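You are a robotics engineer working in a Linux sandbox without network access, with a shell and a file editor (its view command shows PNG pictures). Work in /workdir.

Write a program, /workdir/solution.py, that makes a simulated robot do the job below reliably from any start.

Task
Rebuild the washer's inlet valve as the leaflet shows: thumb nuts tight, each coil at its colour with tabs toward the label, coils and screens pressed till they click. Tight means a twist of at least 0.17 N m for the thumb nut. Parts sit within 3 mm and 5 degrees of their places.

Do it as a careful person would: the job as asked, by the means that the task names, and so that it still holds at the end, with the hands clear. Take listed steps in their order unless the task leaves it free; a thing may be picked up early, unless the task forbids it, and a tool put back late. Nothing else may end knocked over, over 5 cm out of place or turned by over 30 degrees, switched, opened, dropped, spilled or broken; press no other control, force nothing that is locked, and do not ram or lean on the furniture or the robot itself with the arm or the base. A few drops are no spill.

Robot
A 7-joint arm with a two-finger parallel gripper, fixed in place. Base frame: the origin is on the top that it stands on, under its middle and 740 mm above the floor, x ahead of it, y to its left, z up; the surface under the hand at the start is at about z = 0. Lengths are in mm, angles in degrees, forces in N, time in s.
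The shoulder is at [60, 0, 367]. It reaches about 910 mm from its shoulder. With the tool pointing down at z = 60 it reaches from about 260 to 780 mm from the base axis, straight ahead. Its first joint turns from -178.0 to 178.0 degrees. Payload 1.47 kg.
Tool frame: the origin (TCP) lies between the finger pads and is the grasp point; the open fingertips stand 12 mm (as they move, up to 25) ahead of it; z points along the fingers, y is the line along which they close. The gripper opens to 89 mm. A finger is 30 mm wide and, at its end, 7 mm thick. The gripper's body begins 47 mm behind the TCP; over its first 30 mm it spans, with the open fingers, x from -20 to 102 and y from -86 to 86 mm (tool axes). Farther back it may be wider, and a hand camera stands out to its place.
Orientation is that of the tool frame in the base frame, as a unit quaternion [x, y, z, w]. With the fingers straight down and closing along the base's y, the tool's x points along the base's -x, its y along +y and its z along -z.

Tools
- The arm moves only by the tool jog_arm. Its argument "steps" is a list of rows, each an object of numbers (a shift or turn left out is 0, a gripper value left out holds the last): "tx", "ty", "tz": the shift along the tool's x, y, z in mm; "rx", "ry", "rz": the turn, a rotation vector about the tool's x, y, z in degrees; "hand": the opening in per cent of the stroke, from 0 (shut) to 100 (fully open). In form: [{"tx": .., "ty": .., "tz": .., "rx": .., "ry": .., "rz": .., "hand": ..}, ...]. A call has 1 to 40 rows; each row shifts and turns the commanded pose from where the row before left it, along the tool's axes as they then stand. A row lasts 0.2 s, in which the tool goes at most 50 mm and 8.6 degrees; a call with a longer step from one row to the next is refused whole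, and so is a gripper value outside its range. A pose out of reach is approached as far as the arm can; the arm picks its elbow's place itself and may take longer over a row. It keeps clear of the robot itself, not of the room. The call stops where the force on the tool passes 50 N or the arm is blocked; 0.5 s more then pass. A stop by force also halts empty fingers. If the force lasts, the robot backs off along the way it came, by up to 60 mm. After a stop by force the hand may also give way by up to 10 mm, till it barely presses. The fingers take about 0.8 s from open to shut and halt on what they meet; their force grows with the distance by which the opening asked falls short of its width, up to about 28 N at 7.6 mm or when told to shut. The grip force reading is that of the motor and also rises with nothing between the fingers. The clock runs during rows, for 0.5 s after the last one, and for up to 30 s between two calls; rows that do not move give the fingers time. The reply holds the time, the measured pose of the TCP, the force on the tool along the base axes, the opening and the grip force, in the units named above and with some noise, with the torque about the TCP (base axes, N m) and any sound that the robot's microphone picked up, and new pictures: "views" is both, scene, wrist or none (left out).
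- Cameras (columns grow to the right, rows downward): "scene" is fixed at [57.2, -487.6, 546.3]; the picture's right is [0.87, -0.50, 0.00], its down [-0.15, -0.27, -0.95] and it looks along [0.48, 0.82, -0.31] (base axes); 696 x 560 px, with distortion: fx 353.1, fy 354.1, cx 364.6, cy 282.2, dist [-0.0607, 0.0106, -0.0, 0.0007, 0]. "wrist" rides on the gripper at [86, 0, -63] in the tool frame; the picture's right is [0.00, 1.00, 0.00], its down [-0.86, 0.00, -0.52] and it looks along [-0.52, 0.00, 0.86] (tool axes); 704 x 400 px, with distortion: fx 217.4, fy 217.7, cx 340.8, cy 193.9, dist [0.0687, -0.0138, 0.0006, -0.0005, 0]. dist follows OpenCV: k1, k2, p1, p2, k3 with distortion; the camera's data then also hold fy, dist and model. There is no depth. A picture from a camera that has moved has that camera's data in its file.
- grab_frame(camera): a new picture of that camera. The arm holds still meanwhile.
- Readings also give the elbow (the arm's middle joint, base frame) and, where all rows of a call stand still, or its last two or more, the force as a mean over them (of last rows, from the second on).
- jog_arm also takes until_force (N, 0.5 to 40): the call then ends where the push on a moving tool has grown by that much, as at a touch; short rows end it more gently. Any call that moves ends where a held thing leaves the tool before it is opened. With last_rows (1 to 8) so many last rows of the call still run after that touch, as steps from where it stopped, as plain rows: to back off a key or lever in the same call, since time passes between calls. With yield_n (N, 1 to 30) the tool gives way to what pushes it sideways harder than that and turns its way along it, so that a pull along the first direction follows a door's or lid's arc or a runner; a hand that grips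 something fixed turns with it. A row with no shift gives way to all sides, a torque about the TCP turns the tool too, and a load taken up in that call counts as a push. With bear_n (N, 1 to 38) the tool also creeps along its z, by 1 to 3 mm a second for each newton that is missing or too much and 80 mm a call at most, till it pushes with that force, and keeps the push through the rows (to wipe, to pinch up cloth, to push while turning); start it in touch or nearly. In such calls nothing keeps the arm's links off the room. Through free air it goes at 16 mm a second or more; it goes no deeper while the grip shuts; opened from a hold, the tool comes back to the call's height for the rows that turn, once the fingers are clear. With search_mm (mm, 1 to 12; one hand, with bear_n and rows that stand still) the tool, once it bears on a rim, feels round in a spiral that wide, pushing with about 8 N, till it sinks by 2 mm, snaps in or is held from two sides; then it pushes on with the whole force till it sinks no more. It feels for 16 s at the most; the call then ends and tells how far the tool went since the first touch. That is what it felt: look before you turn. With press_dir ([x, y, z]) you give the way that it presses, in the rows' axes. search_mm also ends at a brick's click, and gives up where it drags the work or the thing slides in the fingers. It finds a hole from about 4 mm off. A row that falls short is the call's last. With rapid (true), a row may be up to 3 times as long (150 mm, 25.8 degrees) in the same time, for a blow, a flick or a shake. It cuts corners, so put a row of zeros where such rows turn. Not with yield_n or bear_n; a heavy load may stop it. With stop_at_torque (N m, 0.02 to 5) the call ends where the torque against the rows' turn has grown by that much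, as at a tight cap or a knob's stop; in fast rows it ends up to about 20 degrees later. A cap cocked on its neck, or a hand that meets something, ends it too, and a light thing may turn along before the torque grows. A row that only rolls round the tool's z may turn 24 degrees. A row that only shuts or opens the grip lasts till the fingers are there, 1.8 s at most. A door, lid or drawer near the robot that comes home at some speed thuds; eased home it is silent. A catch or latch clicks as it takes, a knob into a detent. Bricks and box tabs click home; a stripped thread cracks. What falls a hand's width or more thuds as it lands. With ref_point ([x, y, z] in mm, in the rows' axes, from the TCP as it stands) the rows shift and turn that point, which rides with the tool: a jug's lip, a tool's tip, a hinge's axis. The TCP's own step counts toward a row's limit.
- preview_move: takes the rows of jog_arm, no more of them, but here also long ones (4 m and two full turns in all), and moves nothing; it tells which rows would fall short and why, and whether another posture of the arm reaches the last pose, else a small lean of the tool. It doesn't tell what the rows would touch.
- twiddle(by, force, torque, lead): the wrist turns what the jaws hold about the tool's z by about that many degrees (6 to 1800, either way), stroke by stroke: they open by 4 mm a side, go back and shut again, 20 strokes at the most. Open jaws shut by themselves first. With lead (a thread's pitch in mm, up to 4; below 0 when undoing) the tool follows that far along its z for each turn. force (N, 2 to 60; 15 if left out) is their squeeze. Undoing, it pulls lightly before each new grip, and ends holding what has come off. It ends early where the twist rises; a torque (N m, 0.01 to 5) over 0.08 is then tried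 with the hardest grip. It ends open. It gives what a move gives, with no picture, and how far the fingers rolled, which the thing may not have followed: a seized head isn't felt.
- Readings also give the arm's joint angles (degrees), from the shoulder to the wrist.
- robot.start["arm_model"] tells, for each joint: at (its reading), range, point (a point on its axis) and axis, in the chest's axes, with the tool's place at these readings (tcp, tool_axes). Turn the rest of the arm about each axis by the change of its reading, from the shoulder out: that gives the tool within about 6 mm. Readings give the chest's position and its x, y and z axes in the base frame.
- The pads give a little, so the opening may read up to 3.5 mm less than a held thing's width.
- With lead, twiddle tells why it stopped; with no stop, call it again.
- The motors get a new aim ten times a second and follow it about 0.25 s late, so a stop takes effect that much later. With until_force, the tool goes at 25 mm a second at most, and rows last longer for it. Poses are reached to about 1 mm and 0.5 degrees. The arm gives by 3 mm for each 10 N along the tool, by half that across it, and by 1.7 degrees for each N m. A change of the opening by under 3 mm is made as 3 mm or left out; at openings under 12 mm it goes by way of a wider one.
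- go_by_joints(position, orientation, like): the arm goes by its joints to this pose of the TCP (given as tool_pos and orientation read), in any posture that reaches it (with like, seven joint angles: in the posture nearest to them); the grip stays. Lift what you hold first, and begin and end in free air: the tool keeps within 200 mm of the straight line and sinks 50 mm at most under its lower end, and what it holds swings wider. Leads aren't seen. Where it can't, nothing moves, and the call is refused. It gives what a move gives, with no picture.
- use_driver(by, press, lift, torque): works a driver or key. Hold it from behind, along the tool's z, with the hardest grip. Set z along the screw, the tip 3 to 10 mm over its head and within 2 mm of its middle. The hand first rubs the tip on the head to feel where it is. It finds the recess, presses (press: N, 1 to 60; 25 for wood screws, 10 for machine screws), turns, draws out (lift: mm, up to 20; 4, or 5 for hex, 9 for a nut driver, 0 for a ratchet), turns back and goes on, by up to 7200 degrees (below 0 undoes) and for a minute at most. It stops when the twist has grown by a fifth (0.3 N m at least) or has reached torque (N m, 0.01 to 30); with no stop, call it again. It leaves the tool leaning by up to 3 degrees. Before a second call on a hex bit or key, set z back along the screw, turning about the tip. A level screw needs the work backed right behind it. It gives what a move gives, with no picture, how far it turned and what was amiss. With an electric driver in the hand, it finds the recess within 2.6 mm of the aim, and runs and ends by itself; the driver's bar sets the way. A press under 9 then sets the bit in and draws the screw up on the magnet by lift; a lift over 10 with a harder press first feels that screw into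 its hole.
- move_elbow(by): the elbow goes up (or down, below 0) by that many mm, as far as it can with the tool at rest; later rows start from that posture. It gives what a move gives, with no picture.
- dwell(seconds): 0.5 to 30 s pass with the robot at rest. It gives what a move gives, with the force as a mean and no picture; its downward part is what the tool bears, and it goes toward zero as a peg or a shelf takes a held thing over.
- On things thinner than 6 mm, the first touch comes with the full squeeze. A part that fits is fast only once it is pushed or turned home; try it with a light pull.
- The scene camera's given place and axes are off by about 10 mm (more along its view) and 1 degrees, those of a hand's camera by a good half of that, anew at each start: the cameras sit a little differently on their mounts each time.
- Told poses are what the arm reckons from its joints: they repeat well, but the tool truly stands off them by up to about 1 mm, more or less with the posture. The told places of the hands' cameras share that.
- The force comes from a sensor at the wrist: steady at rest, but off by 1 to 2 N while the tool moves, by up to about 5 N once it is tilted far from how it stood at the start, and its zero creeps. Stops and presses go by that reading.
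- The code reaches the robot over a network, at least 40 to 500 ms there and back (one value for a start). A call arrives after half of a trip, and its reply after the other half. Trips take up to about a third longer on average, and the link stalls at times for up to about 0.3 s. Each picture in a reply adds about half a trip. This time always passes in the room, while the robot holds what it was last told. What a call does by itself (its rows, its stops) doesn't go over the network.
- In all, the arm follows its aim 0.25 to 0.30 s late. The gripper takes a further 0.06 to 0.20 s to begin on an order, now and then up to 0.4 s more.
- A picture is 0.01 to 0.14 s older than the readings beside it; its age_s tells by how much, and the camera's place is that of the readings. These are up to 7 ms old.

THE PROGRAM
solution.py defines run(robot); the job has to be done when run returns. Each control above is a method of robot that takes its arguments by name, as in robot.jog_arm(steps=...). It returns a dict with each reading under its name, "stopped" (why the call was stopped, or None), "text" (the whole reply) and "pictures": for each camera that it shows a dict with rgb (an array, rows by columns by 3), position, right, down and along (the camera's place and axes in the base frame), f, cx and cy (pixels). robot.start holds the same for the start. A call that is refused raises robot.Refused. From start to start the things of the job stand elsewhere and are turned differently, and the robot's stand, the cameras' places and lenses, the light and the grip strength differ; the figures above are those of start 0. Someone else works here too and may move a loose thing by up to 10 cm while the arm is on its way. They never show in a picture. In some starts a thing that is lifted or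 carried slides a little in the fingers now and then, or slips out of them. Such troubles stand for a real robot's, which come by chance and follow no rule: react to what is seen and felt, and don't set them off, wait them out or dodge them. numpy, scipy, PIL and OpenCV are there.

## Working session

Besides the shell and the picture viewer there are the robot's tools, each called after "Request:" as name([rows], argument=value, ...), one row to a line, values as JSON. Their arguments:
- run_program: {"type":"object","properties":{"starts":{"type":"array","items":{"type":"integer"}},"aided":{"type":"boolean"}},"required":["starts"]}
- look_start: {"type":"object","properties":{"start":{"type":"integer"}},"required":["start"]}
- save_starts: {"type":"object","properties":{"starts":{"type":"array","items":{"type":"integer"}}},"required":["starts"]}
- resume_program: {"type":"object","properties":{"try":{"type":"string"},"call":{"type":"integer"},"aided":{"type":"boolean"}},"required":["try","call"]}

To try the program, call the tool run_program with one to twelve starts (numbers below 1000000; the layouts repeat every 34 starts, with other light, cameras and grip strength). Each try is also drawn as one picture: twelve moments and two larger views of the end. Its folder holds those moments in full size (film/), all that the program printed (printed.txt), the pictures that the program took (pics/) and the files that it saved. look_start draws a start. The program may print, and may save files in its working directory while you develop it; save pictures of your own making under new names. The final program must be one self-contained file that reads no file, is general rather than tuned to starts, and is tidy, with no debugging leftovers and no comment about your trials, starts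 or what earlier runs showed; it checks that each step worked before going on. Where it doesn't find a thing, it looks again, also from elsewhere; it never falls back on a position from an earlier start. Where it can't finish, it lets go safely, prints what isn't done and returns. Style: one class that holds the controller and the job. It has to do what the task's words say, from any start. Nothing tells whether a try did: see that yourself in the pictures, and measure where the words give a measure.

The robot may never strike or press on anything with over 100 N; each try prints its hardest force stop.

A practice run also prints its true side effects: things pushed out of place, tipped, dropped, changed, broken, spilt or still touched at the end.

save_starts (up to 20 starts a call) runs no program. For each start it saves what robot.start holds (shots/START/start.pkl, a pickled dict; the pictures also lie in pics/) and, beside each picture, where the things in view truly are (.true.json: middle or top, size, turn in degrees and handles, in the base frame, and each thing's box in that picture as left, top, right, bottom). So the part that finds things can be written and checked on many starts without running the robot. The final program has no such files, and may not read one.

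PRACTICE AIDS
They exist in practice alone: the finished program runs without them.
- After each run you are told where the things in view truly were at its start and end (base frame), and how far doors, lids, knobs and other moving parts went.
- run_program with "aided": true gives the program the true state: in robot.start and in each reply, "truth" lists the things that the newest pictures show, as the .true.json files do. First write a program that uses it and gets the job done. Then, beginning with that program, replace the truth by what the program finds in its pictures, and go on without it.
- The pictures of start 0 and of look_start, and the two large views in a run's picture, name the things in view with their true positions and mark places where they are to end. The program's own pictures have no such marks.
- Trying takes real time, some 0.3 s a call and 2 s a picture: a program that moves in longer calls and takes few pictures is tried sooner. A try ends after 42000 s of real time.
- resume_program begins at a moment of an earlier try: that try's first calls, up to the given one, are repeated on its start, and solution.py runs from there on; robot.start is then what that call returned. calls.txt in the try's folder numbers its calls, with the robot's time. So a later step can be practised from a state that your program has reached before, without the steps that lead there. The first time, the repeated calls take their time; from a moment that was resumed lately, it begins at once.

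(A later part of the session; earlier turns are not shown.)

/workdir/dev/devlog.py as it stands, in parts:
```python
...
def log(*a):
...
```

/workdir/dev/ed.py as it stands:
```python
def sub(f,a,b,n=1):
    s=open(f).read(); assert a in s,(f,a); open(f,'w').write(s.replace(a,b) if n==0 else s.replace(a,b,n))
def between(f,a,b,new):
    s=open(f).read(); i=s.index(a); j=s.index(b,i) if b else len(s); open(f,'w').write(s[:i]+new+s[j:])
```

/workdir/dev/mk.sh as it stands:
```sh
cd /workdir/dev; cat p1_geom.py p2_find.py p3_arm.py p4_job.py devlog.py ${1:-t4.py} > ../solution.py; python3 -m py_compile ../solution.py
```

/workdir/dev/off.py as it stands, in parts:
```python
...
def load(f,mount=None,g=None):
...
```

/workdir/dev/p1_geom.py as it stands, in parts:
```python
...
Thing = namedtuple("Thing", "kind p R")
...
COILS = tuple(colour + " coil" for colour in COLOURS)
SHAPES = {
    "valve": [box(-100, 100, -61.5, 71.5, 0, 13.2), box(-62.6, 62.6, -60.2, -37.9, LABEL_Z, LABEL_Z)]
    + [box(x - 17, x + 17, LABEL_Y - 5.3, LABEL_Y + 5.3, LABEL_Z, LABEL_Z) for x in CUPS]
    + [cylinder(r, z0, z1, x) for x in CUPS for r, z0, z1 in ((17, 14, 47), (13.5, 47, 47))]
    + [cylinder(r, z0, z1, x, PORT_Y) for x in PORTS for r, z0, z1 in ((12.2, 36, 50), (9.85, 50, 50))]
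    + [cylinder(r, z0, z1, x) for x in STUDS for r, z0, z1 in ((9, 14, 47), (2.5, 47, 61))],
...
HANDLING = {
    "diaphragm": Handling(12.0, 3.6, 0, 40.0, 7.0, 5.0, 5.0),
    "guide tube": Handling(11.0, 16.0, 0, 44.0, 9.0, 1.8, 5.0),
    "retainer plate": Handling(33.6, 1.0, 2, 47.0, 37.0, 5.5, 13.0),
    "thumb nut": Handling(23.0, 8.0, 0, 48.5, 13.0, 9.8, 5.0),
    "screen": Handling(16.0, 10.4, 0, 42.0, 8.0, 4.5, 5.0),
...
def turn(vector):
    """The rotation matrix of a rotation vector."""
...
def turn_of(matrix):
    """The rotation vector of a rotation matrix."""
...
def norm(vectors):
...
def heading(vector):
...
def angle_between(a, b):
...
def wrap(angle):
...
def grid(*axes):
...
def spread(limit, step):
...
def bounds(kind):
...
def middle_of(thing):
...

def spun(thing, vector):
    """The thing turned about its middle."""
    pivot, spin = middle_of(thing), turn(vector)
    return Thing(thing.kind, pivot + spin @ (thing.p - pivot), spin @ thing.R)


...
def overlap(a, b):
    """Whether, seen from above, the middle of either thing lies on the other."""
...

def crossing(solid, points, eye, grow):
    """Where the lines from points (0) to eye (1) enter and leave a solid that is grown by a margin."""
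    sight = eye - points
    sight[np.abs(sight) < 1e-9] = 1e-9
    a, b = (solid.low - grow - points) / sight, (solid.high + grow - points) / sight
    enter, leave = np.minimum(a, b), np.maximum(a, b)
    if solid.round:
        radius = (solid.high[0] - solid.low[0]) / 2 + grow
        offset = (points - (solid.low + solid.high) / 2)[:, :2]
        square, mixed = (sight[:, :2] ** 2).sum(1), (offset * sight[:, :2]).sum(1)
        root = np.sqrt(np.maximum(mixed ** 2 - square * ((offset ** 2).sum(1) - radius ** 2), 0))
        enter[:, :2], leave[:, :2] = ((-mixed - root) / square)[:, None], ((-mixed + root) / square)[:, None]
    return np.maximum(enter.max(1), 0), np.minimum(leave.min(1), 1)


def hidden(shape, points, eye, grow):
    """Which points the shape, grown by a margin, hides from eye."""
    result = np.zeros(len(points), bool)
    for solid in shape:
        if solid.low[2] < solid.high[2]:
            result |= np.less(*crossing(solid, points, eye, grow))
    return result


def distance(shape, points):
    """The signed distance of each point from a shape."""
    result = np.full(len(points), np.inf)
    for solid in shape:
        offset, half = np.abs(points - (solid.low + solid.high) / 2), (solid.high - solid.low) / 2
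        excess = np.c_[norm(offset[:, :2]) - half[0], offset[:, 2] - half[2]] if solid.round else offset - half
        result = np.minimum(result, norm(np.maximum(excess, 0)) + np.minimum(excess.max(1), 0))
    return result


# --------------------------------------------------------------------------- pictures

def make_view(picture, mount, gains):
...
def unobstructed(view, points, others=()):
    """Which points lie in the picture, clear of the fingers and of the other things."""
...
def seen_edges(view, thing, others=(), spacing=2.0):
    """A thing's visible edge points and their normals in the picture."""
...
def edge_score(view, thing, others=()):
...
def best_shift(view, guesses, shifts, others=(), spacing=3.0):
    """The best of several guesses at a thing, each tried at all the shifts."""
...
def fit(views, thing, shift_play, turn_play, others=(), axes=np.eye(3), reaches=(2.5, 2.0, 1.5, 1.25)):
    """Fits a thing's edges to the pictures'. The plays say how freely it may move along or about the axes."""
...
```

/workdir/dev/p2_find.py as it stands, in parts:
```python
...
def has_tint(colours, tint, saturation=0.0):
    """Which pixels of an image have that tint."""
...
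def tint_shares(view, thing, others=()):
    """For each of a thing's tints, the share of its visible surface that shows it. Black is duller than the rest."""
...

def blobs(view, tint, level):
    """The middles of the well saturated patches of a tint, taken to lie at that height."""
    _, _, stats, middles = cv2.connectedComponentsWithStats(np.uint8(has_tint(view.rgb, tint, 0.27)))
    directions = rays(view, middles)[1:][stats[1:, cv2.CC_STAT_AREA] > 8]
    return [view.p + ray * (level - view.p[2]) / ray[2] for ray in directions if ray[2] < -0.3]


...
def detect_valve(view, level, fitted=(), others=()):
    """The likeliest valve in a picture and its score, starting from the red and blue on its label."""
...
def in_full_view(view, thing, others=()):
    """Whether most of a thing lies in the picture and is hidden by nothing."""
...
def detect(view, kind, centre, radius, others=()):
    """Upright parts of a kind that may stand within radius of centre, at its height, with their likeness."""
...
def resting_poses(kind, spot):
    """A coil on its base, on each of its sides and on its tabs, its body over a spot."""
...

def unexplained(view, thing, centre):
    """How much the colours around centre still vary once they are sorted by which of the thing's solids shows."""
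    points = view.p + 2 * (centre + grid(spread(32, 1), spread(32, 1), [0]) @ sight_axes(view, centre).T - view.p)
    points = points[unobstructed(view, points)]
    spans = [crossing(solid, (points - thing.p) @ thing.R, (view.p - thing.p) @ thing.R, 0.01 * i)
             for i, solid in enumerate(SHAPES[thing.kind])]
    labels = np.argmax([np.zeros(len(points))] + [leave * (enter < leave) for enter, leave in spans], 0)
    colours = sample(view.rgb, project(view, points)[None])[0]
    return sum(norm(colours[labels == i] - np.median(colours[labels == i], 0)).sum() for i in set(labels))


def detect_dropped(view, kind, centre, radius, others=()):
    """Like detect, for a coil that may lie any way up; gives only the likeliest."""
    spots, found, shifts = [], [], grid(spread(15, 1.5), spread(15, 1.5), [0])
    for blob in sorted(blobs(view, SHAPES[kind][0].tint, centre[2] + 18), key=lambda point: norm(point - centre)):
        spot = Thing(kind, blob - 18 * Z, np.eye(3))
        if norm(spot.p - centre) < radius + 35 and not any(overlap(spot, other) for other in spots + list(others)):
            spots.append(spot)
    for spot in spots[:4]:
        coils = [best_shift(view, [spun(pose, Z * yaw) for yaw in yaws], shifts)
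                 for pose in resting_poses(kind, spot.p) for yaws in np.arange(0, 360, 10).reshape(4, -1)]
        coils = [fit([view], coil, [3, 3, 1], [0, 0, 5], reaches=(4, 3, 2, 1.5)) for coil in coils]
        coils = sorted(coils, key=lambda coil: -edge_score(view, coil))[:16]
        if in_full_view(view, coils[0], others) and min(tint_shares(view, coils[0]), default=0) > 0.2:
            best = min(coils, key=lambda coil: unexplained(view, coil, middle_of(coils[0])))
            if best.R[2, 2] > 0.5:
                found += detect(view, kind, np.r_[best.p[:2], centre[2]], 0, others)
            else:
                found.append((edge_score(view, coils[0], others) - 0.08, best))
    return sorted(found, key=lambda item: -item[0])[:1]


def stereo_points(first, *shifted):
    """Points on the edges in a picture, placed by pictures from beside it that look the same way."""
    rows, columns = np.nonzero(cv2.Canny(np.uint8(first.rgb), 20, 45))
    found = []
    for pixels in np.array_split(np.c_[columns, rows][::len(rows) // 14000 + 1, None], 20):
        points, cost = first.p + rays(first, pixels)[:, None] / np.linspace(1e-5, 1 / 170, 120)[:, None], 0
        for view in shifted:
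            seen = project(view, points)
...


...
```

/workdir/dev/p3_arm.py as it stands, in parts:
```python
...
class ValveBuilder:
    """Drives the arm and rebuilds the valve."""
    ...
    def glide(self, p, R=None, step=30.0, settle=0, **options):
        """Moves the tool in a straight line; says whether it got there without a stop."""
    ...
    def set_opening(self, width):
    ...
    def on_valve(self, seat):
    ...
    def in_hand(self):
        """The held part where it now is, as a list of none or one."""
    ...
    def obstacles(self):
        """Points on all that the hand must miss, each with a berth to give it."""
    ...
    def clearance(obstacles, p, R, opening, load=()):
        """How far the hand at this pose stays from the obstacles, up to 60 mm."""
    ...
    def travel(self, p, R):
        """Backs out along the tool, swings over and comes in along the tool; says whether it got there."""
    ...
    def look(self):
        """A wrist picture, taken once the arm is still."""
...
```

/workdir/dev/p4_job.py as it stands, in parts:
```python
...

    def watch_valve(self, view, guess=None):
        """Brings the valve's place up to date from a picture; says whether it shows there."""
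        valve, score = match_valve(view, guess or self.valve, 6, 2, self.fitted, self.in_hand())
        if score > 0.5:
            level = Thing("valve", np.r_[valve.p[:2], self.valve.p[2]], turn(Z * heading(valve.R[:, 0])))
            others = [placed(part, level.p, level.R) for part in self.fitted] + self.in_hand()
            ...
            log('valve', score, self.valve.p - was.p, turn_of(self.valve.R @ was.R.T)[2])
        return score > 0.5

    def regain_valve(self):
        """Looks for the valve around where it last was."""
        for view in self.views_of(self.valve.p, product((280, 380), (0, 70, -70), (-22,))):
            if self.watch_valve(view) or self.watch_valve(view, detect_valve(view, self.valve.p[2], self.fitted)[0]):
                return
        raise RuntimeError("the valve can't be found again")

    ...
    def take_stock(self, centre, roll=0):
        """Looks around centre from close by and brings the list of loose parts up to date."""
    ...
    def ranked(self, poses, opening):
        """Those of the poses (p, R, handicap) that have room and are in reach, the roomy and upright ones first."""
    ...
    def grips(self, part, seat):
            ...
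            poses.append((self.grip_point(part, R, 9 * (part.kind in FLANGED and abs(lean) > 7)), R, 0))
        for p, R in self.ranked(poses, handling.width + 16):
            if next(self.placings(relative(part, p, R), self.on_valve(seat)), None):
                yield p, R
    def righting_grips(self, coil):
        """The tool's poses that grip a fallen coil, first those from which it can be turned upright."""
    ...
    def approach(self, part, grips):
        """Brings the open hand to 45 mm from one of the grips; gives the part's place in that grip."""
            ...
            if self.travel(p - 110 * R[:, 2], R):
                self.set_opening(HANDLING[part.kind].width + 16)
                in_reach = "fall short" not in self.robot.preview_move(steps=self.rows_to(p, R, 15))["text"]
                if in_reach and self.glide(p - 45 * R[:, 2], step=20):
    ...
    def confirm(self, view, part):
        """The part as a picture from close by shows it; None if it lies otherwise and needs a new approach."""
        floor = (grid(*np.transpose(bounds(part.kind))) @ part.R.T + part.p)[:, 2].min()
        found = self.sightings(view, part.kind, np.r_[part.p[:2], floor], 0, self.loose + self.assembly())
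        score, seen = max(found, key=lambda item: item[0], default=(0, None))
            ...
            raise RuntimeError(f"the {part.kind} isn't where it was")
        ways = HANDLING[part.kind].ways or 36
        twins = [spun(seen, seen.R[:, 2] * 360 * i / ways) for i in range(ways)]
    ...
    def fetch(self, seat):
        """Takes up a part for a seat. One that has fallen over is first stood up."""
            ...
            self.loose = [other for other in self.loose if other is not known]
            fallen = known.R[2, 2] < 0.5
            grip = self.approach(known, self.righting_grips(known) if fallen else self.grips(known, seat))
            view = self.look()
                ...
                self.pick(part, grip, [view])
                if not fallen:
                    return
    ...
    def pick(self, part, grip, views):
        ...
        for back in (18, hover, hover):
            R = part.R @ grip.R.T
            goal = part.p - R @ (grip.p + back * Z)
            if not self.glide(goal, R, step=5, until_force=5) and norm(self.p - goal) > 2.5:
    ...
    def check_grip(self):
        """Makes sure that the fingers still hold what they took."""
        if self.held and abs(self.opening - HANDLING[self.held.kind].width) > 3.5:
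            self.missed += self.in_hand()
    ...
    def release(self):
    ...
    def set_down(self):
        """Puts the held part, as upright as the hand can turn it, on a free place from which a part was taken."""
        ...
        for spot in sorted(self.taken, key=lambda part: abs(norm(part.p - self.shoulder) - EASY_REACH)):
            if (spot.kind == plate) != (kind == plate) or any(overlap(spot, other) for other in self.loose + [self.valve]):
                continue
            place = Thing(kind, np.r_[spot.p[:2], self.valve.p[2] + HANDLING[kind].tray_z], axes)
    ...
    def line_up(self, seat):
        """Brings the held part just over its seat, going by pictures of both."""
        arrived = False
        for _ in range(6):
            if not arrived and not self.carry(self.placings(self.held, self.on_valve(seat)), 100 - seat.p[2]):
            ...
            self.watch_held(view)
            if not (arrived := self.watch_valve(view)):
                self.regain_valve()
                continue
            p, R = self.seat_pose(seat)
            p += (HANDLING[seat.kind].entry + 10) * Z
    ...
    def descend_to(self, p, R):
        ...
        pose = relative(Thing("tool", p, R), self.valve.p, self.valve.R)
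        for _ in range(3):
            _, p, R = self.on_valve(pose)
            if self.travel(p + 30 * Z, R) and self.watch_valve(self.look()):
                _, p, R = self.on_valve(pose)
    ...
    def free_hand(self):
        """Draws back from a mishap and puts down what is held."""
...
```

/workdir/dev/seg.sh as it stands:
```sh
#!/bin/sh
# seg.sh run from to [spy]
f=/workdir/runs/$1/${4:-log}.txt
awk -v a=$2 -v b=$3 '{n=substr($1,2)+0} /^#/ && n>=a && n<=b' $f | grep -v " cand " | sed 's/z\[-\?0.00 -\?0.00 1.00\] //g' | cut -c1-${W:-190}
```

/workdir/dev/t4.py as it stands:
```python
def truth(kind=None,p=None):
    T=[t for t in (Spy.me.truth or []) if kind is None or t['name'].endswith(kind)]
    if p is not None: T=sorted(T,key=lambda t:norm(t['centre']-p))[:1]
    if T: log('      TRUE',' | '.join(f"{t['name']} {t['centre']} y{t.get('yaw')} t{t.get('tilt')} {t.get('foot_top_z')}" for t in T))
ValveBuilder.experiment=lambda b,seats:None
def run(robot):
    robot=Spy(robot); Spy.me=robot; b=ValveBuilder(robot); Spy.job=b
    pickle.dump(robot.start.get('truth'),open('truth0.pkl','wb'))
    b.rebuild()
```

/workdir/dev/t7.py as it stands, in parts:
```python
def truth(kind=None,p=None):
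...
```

```bash
cd /workdir/dev; grep -n "passed its" ../runs/018_start123/spy.txt | cut -c1-200; grep -E "TROUBLE" ../runs/018_start123/log.txt | cut -c1-100; n=$(grep "passed its" ../runs/018_start123/spy.txt | cut -d' ' -f1 | tr -d '#'); W=130 ./seg.sh 018_start123 $((n-25)) $((n+6)) | grep -v sighted;  W=200 ./seg.sh 018_start123 $((n-2)) $((n+3)) spy
```

```text
658:#658 1397.2 jog_arm until_force=7 n=7 tz=-34.0 -> [647.0, -229.4, 65.7] F[-0.1, -0.1, 0.3] T[0.0, 0.0, -0.02] w28.0 g0.0 stopped in row 7: the force on the tool passed its limit at 50 N (the readi
#333 TROUBLE the thumb nut isn't where it was
#389 TROUBLE the thumb nut isn't in the fingers
#409 TROUBLE the thumb nut isn't in the fingers
#562 TROUBLE the yellow coil isn't where it was
#586 TROUBLE the yellow coil isn't in the fingers
#658 TROUBLE the yellow coil doesn't come free
#638 set down <yellow coil [645.93 -226.57 6.98] t10 yaw119.8>
#645 grip [645.55 -228.18 37.41] -240.85 [0.00 0.00 -1.00]
#651 sight 0.75 <yellow coil [645.52 -228.18 3.57] t0 yaw118.9> False
#653       TRUE yellow coil [646.0, -227.0, 21.0] y119.0 t0 [3.0, 39.0]
#655       TRUE yellow coil [646.0, -227.0, 21.0] y119.0 t0 [3.0, 39.0]
#658 TROUBLE the yellow coil doesn't come free
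#659 ===== yellow coil 0.00 184.79
#664 set down <yellow coil [379.96 87.37 -5.84] t0 yaw150.1>
#656 1394.1 jog_arm until_force=5 n=1 tx=0.05 tz=-0.17 rz=-0.2 -> [645.4, -227.8, 37.8] F[-0.1, 0.3, 0.5] T[-0.05, 0.0, 0.0] w43.5 g0.0  
#657 1395.3 jog_arm n=1 hand=21 -> [645.4, -227.8, 37.8] F[-0.3, 0.2, 0.7] T[-0.02, -0.03, 0.0] w28.0 g25.3  
#658 1397.2 jog_arm until_force=7 n=7 tz=-34.0 -> [647.0, -229.4, 65.7] F[-0.1, -0.1, 0.3] T[0.0, 0.0, -0.02] w28.0 g0.0 stopped in row 7: the force on the tool passed its limit at 50 N (the readings 
#659 1398.6 jog_arm views=wrist n=1 -> [646.8, -228.7, 64.2] F[-0.2, 0.2, 0.7] T[-0.03, -0.03, 0.0] w28.4 g0.0  {'stops so far': '1, the hardest at 50 N'}
#660 1401.1 jog_arm until_force=7 n=9 tz=-45.0 -> [646.4, -228.6, 109.6] F[-0.3, 0.0, 0.3] T[0.0, -0.03, -0.01] w28.4 g0.0  {'stops so far': '1, the hardest at 50 N'}
#661 1402.4 jog_arm n=2 tz=-37.88 -> [646.0, -228.8, 148.0] F[-0.2, 0.1, 0.5] T[-0.01, -0.01, -0.01] w28.4 g0.1  {'stops so far': '1, the hardest at 50 N'}
```

```bash
cd /workdir/dev; cat > e1.py <<'E'
from ed import *
F='p2_find.py'
between(F,'def unexplained','def detect_dropped','')
between(F,'        coils = sorted(coils, key','    return sorted(found','''        best = max(coils, key=lambda coil: (edge_score(view, coil) - 0.25) * len(seen_edges(view, coil)[0]))
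        if best.R[2, 2] > 0.5:
            found += detect(view, kind, np.r_[best.p[:2], centre[2]], 0, others)
        elif in_full_view(view, best, others) and min(tint_shares(view, best), default=0) > 0.2:
            found.append((edge_score(view, best, others), best))
''')
between('p1_geom.py','def crossing(','def distance(','''def hidden(shape, points, eye, grow):
    """Which points the shape, grown by a margin, hides from eye."""
    sight = eye - points
    sight[np.abs(sight) < 1e-9] = 1e-9
    result = np.zeros(len(points), bool)
    for solid in shape:
        if solid.low[2] == solid.high[2]:
            continue
        a, b = (solid.low - grow - points) / sight, (solid.high + grow - points) / sight
        enter, leave = np.minimum(a, b), np.maximum(a, b)
        if solid.round:
            radius = (solid.high[0] - solid.low[0]) / 2 + grow
            offset = (points - (solid.low + solid.high) / 2)[:, :2]
            square, mixed = (sight[:, :2] ** 2).sum(1), (offset * sight[:, :2]).sum(1)
            root = np.sqrt(np.maximum(mixed ** 2 - square * ((offset ** 2).sum(1) - radius ** 2), 0))
            enter[:, :2], leave[:, :2] = ((-mixed - root) / square)[:, None], ((-mixed + root) / square)[:, None]
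        result |= np.maximum(enter.max(1), 0) < np.minimum(leave.min(1), 1)
    return result


''')
sub('p1_geom.py','def spun(','''def has_fallen(thing):
    return thing.R[2, 2] < 0.5


def spun(''')
sub(F,'if best.R[2, 2] > 0.5:','if not has_fallen(best):')
F='p4_job.py'
sub(F,'''        floor = (grid(*np.transpose(bounds(part.kind))) @ part.R.T + part.p)[:, 2].min()
''','''        floor = self.valve.p[2] + HANDLING[part.kind].tray_z if has_fallen(part) else part.p[2]
''')
sub(F,'ways = HANDLING[part.kind].ways or 36','ways = 4 if has_fallen(seen) else HANDLING[part.kind].ways or 36')
sub(F,'''            fallen = known.R[2, 2] < 0.5
            grip = self.approach(known, self.righting_grips(known) if fallen else''','''            grip = self.approach(known, self.righting_grips(known) if has_fallen(known) else''')
sub(F,'if not fallen:','if not has_fallen(part):')
sub(F,'''        if self.held and abs(self.opening - HANDLING[self.held.kind].width) > 3.5:''','''        if self.held and (abs(self.opening - HANDLING[self.held.kind].width) > 3.5 or self.reply["finger_force"] < 2):''')
sub(F,'''            if (spot.kind == plate) != (kind == plate) or any(overlap(spot, other) for other in self.loose + [self.valve]):
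''','''            crowded = any(overlap(spot, other) or norm(spot.p - other.p) < 45 for other in self.loose + [self.valve])
            if crowded or (spot.kind == plate) != (kind == plate):
''')
sub(F,'''        if score > 0.5:
            level''','''        if score > least:
            level''')
sub(F,'        return score > 0.5\n','        return score > least\n')
sub(F,'def watch_valve(self, view, guess=None):','def watch_valve(self, view, least=0.55, guess=None):')
sub(F,'''            if self.watch_valve(view) or self.watch_valve(view, detect_valve(view, self.valve.p[2], self.fitted)[0]):
                return
''','''            if self.watch_valve(view) or self.watch_valve(view, 0.45, detect_valve(view, self.valve.p[2], self.fitted)[0]):
                return
''')
sub(F,'''        arrived = False
        for _ in range(6):''','''        arrived = regained = False
        for _ in range(6):''')
sub(F,'''            if not (arrived := self.watch_valve(view)):
                self.regain_valve()
                continue
''','''            if not self.watch_valve(view) and not regained:
                self.regain_valve()
                arrived, regained = False, True
                continue
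''')
between(F,'''        for _ in range(3):
            _, p, R = self.on_valve(pose)''','''                _, p, R = self.on_valve(pose)
                return''','''        for regained in (False, True):
            _, p, R = self.on_valve(pose)
            if self.travel(p + 55 * Z, R) and (self.watch_valve(self.look()) or regained):
''')
E
python3 e1.py; grep -h " g[0-9.]* " ../runs/01[78]_*/spy.txt | grep -oE " w[0-9.]+ g[0-9.]+" | tr -d 'wg' | awk '$2>0.6 && $2<14 {print}' | sort -k2 -n | head -20 | tr '\n' ';'
cp t4.py t7.py; cat >> t7.py <<'E'
def experiment(b,seats):
    rng=np.random.default_rng(int(b.valve.p[0]))
    for seat in seats[-3:]+seats[-2:]:
        try:
            b.fetch(seat)
            b.glide(b.aim_p-b.aim_R[:,2]*rng.uniform(10,70)+np.r_[rng.uniform(-8,8,2),0],turn(Z*rng.uniform(-40,40))@b.aim_R@turn(turn(Z*rng.uniform(-100,100))@Y*50))
            b.missed+=b.in_hand(); b.release(); b.glide(b.aim_p+40*Z); b.look(); log('DROPPED'); truth(seat.kind)
        except Exception: log('EXP',traceback.format_exc())
        for k in range(4):
            try:
                b.free_hand(); b.take_stock(b.p); b.fetch(seat); b.look(); log('GOT',b.in_hand()[0]); truth(seat.kind); b.set_down(); break
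            except RuntimeError as e: log('TROUBLE',e)
    raise LookupError('test')
ValveBuilder.experiment=experiment
E
sh mk.sh t7.py
```

```text
 18.3 0.7; 21.2 0.7; 39.1 0.7; 25.7 1.4; 88.8 1.6; 88.8 1.9; 19.9 2.8;
```

Request:
run_program(starts=[111,121,122,124], aided=true)

```text
start 111: the program ran to its end; ended at 822 s after 395 calls; force stops 0; side effects: none; picture: runs/019_start111/film.png
truly, at the start (base frame, mm): inlet valve body middle [526.0, 147.0, 22.0], turned -27.0 degrees; diaphragm middle [232.0, 184.0, 3.0], turned -14.0 degrees; guide tube middle [246.0, 238.0, 16.0], turned -14.0 degrees; diaphragm middle [285.0, 171.0, 3.0], turned -14.0 degrees; guide tube middle [299.0, 224.0, 16.0], turned -14.0 degrees; diaphragm middle [339.0, 157.0, 3.0], turned -14.0 degrees; guide tube middle [352.0, 210.0, 16.0], turned -14.0 degrees; retainer plate middle [782.0, 157.0, 8.0], turned -14.0 degrees; thumb nut middle [735.0, 113.0, 5.0], turned -14.0 degrees; thumb nut middle [803.0, 95.0, 5.0], turned -14.0 degrees; red coil middle [818.0, 35.0, 14.0], turned -14.0 degrees; yellow coil middle [692.0, 67.0, 14.0], turned -14.0 degrees; blue coil middle [755.0, 51.0, 14.0], turned -14.0 degrees; inlet screen middle [284.0, 285.0, 8.0], turned -14.0 degrees; inlet screen middle [342.0, 270.0, 8.0], turned -14.0 degrees; diaphragm tray middle [299.0, 224.0, -4.0], turned -14.0 degrees
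truly, at the end (base frame, mm): inlet valve body middle [526.0, 147.0, 22.0], turned -27.0 degrees; diaphragm middle [232.0, 184.0, 3.0], turned -14.0 degrees; guide tube middle [246.0, 238.0, 16.0], turned -14.0 degrees; diaphragm middle [285.0, 171.0, 3.0], turned -14.0 degrees; guide tube middle [299.0, 224.0, 16.0], turned -14.0 degrees; diaphragm middle [339.0, 157.0, 3.0], turned -14.0 degrees; guide tube middle [352.0, 210.0, 16.0], turned -14.0 degrees; retainer plate middle [782.0, 157.0, 8.0], turned -14.0 degrees; thumb nut middle [735.0, 112.0, 5.0], turned -15.0 degrees; thumb nut middle [803.0, 95.0, 5.0], turned -14.0 degrees; red coil middle [819.0, 16.0, 14.0], turned -1.0 degrees; yellow coil middle [692.0, 67.0, 14.0], turned -179.0 degrees; blue coil middle [689.0, 62.0, 45.0], turned -149.0 degrees; inlet screen middle [284.0, 285.0, 8.0], turned -14.0 degrees; inlet screen middle [342.0, 270.0, 8.0], turned -14.0 degrees; coil tray middle [769.0, 104.0, -2.0], turned -14.0 degrees
Not done, as test. Still to be fitted: diaphragm, diaphragm, diaphragm, guide tube, guide tube, guide tube, retainer plate, thumb nut, thumb nut, screen, screen, red coil, yellow coil, blue coil.

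start 121: the program ran to its end; ended at 994 s after 312 calls; force stops 0; side effects: none; picture: runs/019_start121/film.png
truly, at the start (base frame, mm): inlet valve body middle [512.0, -87.0, 22.0], turned -160.0 degrees; diaphragm middle [268.0, 72.0, 3.0], turned -40.0 degrees; guide tube middle [303.0, 114.0, 16.0], turned -40.0 degrees; diaphragm middle [310.0, 36.0, 3.0], turned -40.0 degrees; guide tube middle [345.0, 79.0, 16.0], turned -40.0 degrees; diaphragm middle [352.0, 1.0, 3.0], turned -40.0 degrees; guide tube middle [388.0, 43.0, 16.0], turned -40.0 degrees; retainer plate middle [758.0, -180.0, 8.0], turned -35.0 degrees; thumb nut middle [698.0, -205.0, 5.0], turned -35.0 degrees; thumb nut middle [755.0, -246.0, 5.0], turned -35.0 degrees; red coil middle [748.0, -308.0, 14.0], turned -35.0 degrees; yellow coil middle [642.0, -233.0, 14.0], turned -35.0 degrees; blue coil middle [695.0, -270.0, 14.0], turned -35.0 degrees; inlet screen middle [358.0, 140.0, 8.0], turned -40.0 degrees; inlet screen middle [404.0, 101.0, 8.0], turned -40.0 degrees; coil tray middle [727.0, -225.0, -2.0], turned -35.0 degrees
truly, at the end (base frame, mm): inlet valve body middle [512.0, -87.0, 22.0], turned -160.0 degrees; diaphragm middle [268.0, 72.0, 3.0], turned -40.0 degrees; guide tube middle [303.0, 114.0, 16.0], turned -40.0 degrees; diaphragm middle [310.0, 36.0, 3.0], turned -40.0 degrees; guide tube middle [345.0, 79.0, 16.0], turned -40.0 degrees; diaphragm middle [352.0, 1.0, 3.0], turned -40.0 degrees; guide tube middle [388.0, 43.0, 16.0], turned -40.0 degrees; retainer plate middle [758.0, -180.0, 8.0], turned -35.0 degrees; thumb nut middle [698.0, -205.0, 5.0], turned -35.0 degrees; thumb nut middle [756.0, -246.0, 5.0],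 turned -35.0 degrees; red coil middle [661.0, -176.0, 10.0], turned -41.0 degrees; yellow coil middle [642.0, -237.0, 14.0], turned -30.0 degrees; blue coil middle [646.0, -230.0, 43.0], turned -30.0 degrees; inlet screen middle [358.0, 140.0, 8.0], turned -40.0 degrees; inlet screen middle [404.0, 101.0, 8.0], turned -40.0 degrees; coil tray middle [727.0, -225.0, -2.0], turned -35.0 degrees
Not done, as no yellow coil is to be found. Still to be fitted: diaphragm, diaphragm, diaphragm, guide tube, guide tube, guide tube, retainer plate, thumb nut, thumb nut, screen, screen, red coil, yellow coil, blue coil.

start 122: the program ran to its end; ended at 988 s after 310 calls; force stops 0; side effects: none; picture: runs/019_start122/film.png
truly, at the start (base frame, mm): inlet valve body middle [330.0, -390.0, 30.0], turned 105.0 degrees; diaphragm middle [352.0, -686.0, 11.0], turned 92.0 degrees; guide tube middle [297.0, -689.0, 25.0], turned 92.0 degrees; diaphragm middle [350.0, -632.0, 11.0], turned 92.0 degrees; guide tube middle [295.0, -634.0, 25.0], turned 92.0 degrees; diaphragm middle [347.0, -577.0, 11.0], turned 92.0 degrees; guide tube middle [292.0, -579.0, 25.0], turned 92.0 degrees; retainer plate middle [219.0, -152.0, 17.0], turned 92.0 degrees; thumb nut middle [275.0, -184.0, 13.0], turned 92.0 degrees; thumb nut middle [272.0, -114.0, 13.0], turned 92.0 degrees; red coil middle [326.0, -82.0, 23.0], turned 92.0 degrees; yellow coil middle [332.0, -212.0, 23.0], turned 92.0 degrees; blue coil middle [329.0, -147.0, 23.0], turned 92.0 degrees; inlet screen middle [241.0, -666.0, 16.0], turned 92.0 degrees; inlet screen middle [238.0, -606.0, 16.0], turned 92.0 degrees; coil tray middle [274.0, -149.0, 6.0], turned 92.0 degrees
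truly, at the end (base frame, mm): inlet valve body middle [330.0, -390.0, 30.0], turned 105.0 degrees; diaphragm middle [352.0, -686.0, 11.0], turned 92.0 degrees; guide tube middle [297.0, -689.0, 25.0], turned 92.0 degrees; diaphragm middle [350.0, -632.0, 11.0], turned 92.0 degrees; guide tube middle [295.0, -634.0, 25.0], turned 92.0 degrees; diaphragm middle [347.0, -577.0, 11.0], turned 92.0 degrees; guide tube middle [292.0, -579.0, 25.0], turned 92.0 degrees; retainer plate middle [219.0, -152.0, 17.0], turned 92.0 degrees; thumb nut middle [275.0, -184.0, 13.0], turned 92.0 degrees; thumb nut middle [271.0, -116.0, 13.0], turned 97.0 degrees; red coil middle [325.0, -81.0, 23.0], turned -30.0 degrees; yellow coil middle [339.0, -243.0, 25.0], turned 150.0 degrees; blue coil middle [335.0, -246.0, 51.0], turned 150.0 degrees; inlet screen middle [241.0, -666.0, 16.0], turned 92.0 degrees; inlet screen middle [238.0, -606.0, 16.0], turned 92.0 degrees; diaphragm tray middle [295.0, -634.0, 4.0], turned 92.0 degrees
Not done, as no yellow coil is to be found. Still to be fitted: diaphragm, diaphragm, diaphragm, guide tube, guide tube, guide tube, retainer plate, thumb nut, thumb nut, screen, screen, red coil, yellow coil, blue coil.

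start 124: the program ran to its end; ended at 631 s after 475 calls; force stops 0; side effects: none; picture: runs/019_start124/film.png
truly, at the start (base frame, mm): inlet valve body middle [349.0, -424.0, 28.0], turned 87.0 degrees; diaphragm middle [343.0, -702.0, 9.0], turned 91.0 degrees; guide tube middle [288.0, -703.0, 23.0], turned 91.0 degrees; diaphragm middle [342.0, -647.0, 9.0], turned 91.0 degrees; guide tube middle [287.0, -648.0, 23.0], turned 91.0 degrees; diaphragm middle [341.0, -592.0, 9.0], turned 91.0 degrees; guide tube middle [286.0, -593.0, 23.0], turned 91.0 degrees; retainer plate middle [224.0, -161.0, 15.0], turned 87.0 degrees; thumb nut middle [277.0, -199.0, 11.0], turned 87.0 degrees; thumb nut middle [280.0, -129.0, 11.0], turned 87.0 degrees; red coil middle [337.0, -102.0, 21.0], turned 87.0 degrees; yellow coil middle [330.0, -231.0, 21.0], turned 87.0 degrees; blue coil middle [333.0, -167.0, 21.0], turned 87.0 degrees; inlet screen middle [233.0, -679.0, 14.0], turned 91.0 degrees; inlet screen middle [232.0, -619.0, 14.0], turned 91.0 degrees; small red t-shirt middle [42.0, -279.0, 28.0], its own corners (two of the hem, then the upper outer ends) [[10.0, -290.0, 6.0], [36.0, -297.0, -1.0], [102.0, -364.0, -1.0], [13.0, -179.0, -1.0]], the middle of its top edge [85.0, -261.0, -1.0], 22% lying open
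truly, at the end (base frame, mm): inlet valve body middle [349.0, -424.0, 28.0], turned 87.0 degrees; diaphragm middle [343.0, -702.0, 9.0], turned 91.0 degrees; guide tube middle [288.0, -703.0, 23.0], turned 91.0 degrees; diaphragm middle [342.0, -647.0, 9.0], turned 91.0 degrees; guide tube middle [287.0, -648.0, 23.0], turned 91.0 degrees; diaphragm middle [341.0, -592.0, 9.0], turned 91.0 degrees; guide tube middle [286.0, -593.0, 23.0], turned 91.0 degrees; retainer plate middle [224.0, -161.0, 15.0], turned 87.0 degrees; thumb nut middle [277.0, -199.0, 11.0], turned 87.0 degrees; thumb nut middle [276.0, -138.0, 12.0], turned 90.0 degrees; red coil middle [337.0, -102.0, 21.0], turned 150.0 degrees; yellow coil middle [332.0, -245.0, 21.0], turned 43.0 degrees; blue coil middle [333.0, -167.0, 21.0], turned 87.0 degrees; inlet screen middle [233.0, -679.0, 14.0], turned 91.0 degrees; inlet screen middle [232.0, -619.0, 14.0], turned 91.0 degrees; coil tray middle [278.0, -164.0, 4.0], turned 87.0 degrees
Not done, as no yellow coil is to be found. Still to be fitted: diaphragm, diaphragm, diaphragm, guide tube, guide tube, guide tube, retainer plate, thumb nut, thumb nut, screen, screen, red coil, yellow coil, blue coil.
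```

```bash
cd /workdir/runs; for s in 111 121 122 124; do echo "== $s"; grep -E -A1 "DROPPED|GOT" 019_start$s/log.txt | grep -v -E "^--|DROPPED" > /tmp/x; grep -E "TROUBLE|set down|^Runtime" 019_start$s/log.txt | cat - /tmp/x | sed 's/^#//; s/  */ /g; s/ coil//; s/\.[0-9]*//g' | sort -n -s -k1,1 | cut -c1-62 | tr '\n' '|'; echo; done
```

```text
== 111
RuntimeError: the blue isn't where it was|79 TRUE red [819, 16, 16] y-31 t9 [-4, 36]|103 GOT <red [810 20 32] t0 yaw-34>|103 TRUE red [810, 22, 49] y-35 t7 [29, 69]|107 set down <red [818 15 0] t0 yaw-0>|129 TRUE yellow [721, 48, 14] y-45 t0 [-4, 32]|138 TROUBLE the hand can't get at the yellow|148 TROUBLE the yellow isn't where it was|152 TROUBLE the hand can't get at the yellow|155 TROUBLE the hand can't get at the yellow|173 TRUE blue [747, 32, 18] y-12 t65 [-4, 40]|182 TROUBLE the blue isn't where it was|199 TROUBLE the blue isn't where it was|209 TROUBLE the blue isn't where it was|226 TROUBLE the blue isn't where it was|245 TRUE yellow [741, 90, 10] y-75 t90 [-4, 23]|264 set down <yellow [692 65 1] t10 yaw-150>|297 GOT <yellow [693 66 31] t0 yaw-150>|297 TRUE yellow [694, 68, 49] y-150 t0 [31, 67]|301 set down <yellow [693 66 -3] t0 yaw179>|327 set down <blue [693 66 36] t10 yaw29>|362 TROUBLE the blue isn't where it was|371 TROUBLE the blue isn't where it was|381 TROUBLE the blue isn't where it was|393 TROUBLE the blue isn't where it was|
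== 121
 bfree_hand(); btake_stock(bp); bfetch(seat); blook(); log('GO| ~~~~~~~^^^^^^|79 TRUE red [734, -282, 14] y-33 t0 [-4, 32]|96 TROUBLE there is no place to put the red down|96 GOT <red [731 -280 30] t0 yaw-33>|96 TRUE red [731, -280, 49] y-33 t0 [31, 67]|97 TROUBLE there is no place to put the red down|98 TROUBLE there is no place to put the red down|99 TROUBLE there is no place to put the red down|117 TRUE yellow [660, -252, 14] y-47 t0 [-4, 32]|136 GOT <yellow [660 -252 31] t0 yaw-47>|136 TRUE yellow [661, -252, 49] y-48 t0 [31, 67]|139 TROUBLE the yellow isn't in the fingers|156 GOT <yellow [661 -254 30] t0 yaw-54>|156 TRUE yellow [661, -254, 49] y-54 t0 [31, 67]|160 set down <yellow [642 -237 -3] t0 yaw-30>|182 TRUE blue [719, -248, 14] y-41 t0 [-4, 32]|199 GOT <blue [719 -248 30] t0 yaw-40>|199 TRUE blue [719, -248, 49] y-41 t0 [31, 67]|203 set down <blue [642 -237 35] t0 yaw-30>|
== 122
RuntimeError: the yellow isn't where it was| bfree_hand(); btake_stock(bp); bfetch(seat); blook(); log('GO| ~~~~~~~^^^^^^|77 TRUE red [299, -102, 23] y49 t0 [5, 41]|94 GOT <red [299 -102 39] t0 yaw49>|94 TRUE red [299, -102, 57] y49 t0 [39, 75]|98 set down <red [325 -81 7] t0 yaw-29>|120 TRUE yellow [339, -244, 25] y51 t8 [5, 46]|139 GOT <yellow [338 -244 39] t0 yaw47>|139 TRUE yellow [338, -243, 59] y47 t7 [39, 79]|142 TROUBLE the yellow isn't in the fingers|145 TROUBLE the hand can't get at the yellow|154 TROUBLE the yellow isn't where it was|172 GOT <yellow [340 -240 40] t0 yaw53>|172 TRUE yellow [340, -240, 59] y54 t7 [39, 79]|176 set down <yellow [338 -244 8] t0 yaw150>|198 TRUE blue [313, -145, 23] y96 t0 [5, 41]|215 GOT <blue [313 -145 39] t0 yaw96>|215 TRUE blue [314, -145, 57] y96 t0 [39, 75]|219 set down <blue [338 -244 33] t0 yaw150>|
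== 124
 bfree_hand(); btake_stock(bp); bfetch(seat); blook(); log('GO| ~~~~~~~^^^^^^|77 TRUE red [325, -95, 21] y123 t0 [3, 39]|94 GOT <red [325 -95 37] t0 yaw123>|94 TRUE red [325, -95, 55] y123 t0 [37, 73]|98 set down <red [336 -101 2] t0 yaw149>|120 TRUE yellow [332, -245, 21] y43 t0 [3, 39]|
```

```bash
cd /workdir/dev; cat > e1.py <<'E'
from ed import *
F='p2_find.py'
sub(F,'def blobs(view, tint, level):','def blobs(view, tint, level, saturation=0.27):'); sub(F,'has_tint(view.rgb, tint, 0.27)','has_tint(view.rgb, tint, saturation)')
between(F,'def detect_dropped','def stereo_points','''def detect_dropped(view, kind, centre, radius, others=()):
    """Like detect, for a coil that may lie any way up; gives only the likeliest."""
    found, spots = detect(view, kind, centre, radius, others), []
    for saturation in (0.5, 0.3):
        patches = blobs(view, SHAPES[kind][0].tint, centre[2] + 18, saturation)
        for patch in sorted(patches, key=lambda point: norm(point - centre)):
            spot = Thing(kind, patch - 18 * Z, np.eye(3))
            if norm(spot.p - centre) < radius + 35 and not any(overlap(spot, other) for other in [*spots, *others]):
                spots.append(spot)
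    shifts = grid(spread(15, 1.5), spread(15, 1.5), [0])
    for spot in spots[:4]:
        coils = [best_shift(view, [spun(pose, Z * yaw) for yaw in yaws], shifts)
                 for pose in resting_poses(kind, spot.p) for yaws in np.arange(0, 360, 10).reshape(4, -1)]
        coils = [fit([view], coil, [3, 3, 1], [3, 3, 5], reaches=(4, 3, 3, 2, 1.5)) for coil in coils]
        best = max(coils, key=lambda coil: (edge_score(view, coil) - 0.25) * len(seen_edges(view, coil)[0]))
        if in_full_view(view, best, others) and min(tint_shares(view, best), default=0) > 0.2:
            found.append((edge_score(view, best, others) - 0.1 * (not has_fallen(best)), best))
    return sorted(found, key=lambda item: -item[0])[:1]


''')
F='p4_job.py'
sub(F,'''            R = part.R @ grip.R.T
''','''            R = turn(Z * turn_of(part.R @ (self.aim_R @ grip.R).T)[2]) @ self.aim_R
''')
sub(F,'''        for p, R in self.ranked(poses, handling.width + 16):
''','''        for p, R in chain(self.ranked(poses, handling.width + 16), self.ranked(poses, handling.width + 7)):
''')
sub(F,'''                self.set_opening(HANDLING[part.kind].width + 16)
''','''                width = HANDLING[part.kind].width
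                self.set_opening(width + (16 if self.clearance(self.obstacles(), p, R, width + 16) > 0 else 7))
''')
E
python3 e1.py; cat > q.py <<'E'
exec(open('/workdir/dev/off.py').read())
from multiprocessing import Pool
def work(r):
    out=[]; seen={}
    for f in sorted(glob.glob(r+'/v*.pkl'))[22:]:
        rep,st=pickle.load(open(f,'rb'))
        for t in rep['truth'] or []:
            if t['name'] in COILS and st['valve'] and t['foot_top_z'][0]<st['valve'][1][2]+8 and not st['held']:
                c=np.array(t['centre']); cam=np.array(rep['pictures']['wrist']['position']); rng=norm(c-cam); key=(t['name'],tuple((c/4).round()),rng<190)
                if not 115<rng<290 or key in seen or sum(norm((np.array(u['centre'])-c)[:2])<20 for u in rep['truth'])>1: continue
                v=load(f)
                if not unobstructed(v,c+grid(*[spread(10,10)]*3)).all(): continue
                seen[key]=1; V=Thing(*st['valve'])
                F=detect_dropped(v,t['name'],np.r_[c[:2]+([3,-2] if rng<190 else [20,10]),V.p[2]+5],0 if rng<190 else 100,[V])
                s,b=F[0] if F else (0,V)
                out.append((f[-13:-4],t['name'][:3],int(rng),t['tilt'],round(float(s),2),round(norm(middle_of(b)-c)),round(angle_between(b.R[:,2],Z)),round(wrap(heading(b.R[:,0])-t['yaw'])) if t['tilt']<30 else 0))
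    return out
R=sum(Pool(2).map(work,sorted(glob.glob('/workdir/runs/01[89]_*'))),[])
bad=[r for r in R if r[4]<.42 or r[5]>5 or abs(r[6]-r[3])>10 or abs(r[7])>8]
print(len(R),sum(r[3]>30 for r in R)); print(*bad,sep='\n')
E
time python3 q.py
```

```text
147 48
('102/v0405', 'red', 231, 90, 0.63, 7, 97, 0)
('102/v0419', 'red', 231, 90, 0.63, 12, 92, 0)
('102/v0436', 'red', 245, 90, 0.62, 7, 97, 0)
('111/v0348', 'blu', 185, 90, 0.54, 12, 91, 0)
('111/v0658', 'blu', 289, 90, 0.1, 15, 0, 0)
('111/v0664', 'blu', 188, 90, 0.14, 13, 0, 0)
('121/v0095', 'red', 230, 90, 0.66, 15, 79, 0)
('122/v0127', 'blu', 237, 90, 0.58, 13, 86, 0)
('122/v0518', 'red', 232, 154, 0.48, 12, 0, 0)
('123/v0674', 'yel', 227, 0, 0.8, 7, 166, 0)
('124/v0285', 'blu', 209, 0, 0.69, 9, 161, -91)
('111/v0129', 'blu', 267, 0, 0.4, 1, 8, -93)
('111/v0132', 'yel', 238, 0, 0.54, 8, 161, 86)
('111/v0176', 'blu', 223, 65, 0.46, 12, 97, 0)
('111/v0182', 'blu', 159, 65, 0.41, 21, 155, 0)
('111/v0248', 'yel', 228, 90, 0.52, 21, 0, 0)
('121/v0120', 'red', 231, 90, 0.6, 12, 90, 0)
real	3m40.909s
user	6m44.175s
sys	0m0.762s
```

```bash
cd /workdir/dev; python3 - <<'E'
from ed import *
sub('p2_find.py','0.1 * (not has_fallen(best))','0.12 * abs(best.R[2, 2])')
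E
sh mk.sh
```

```text
(no output)
```

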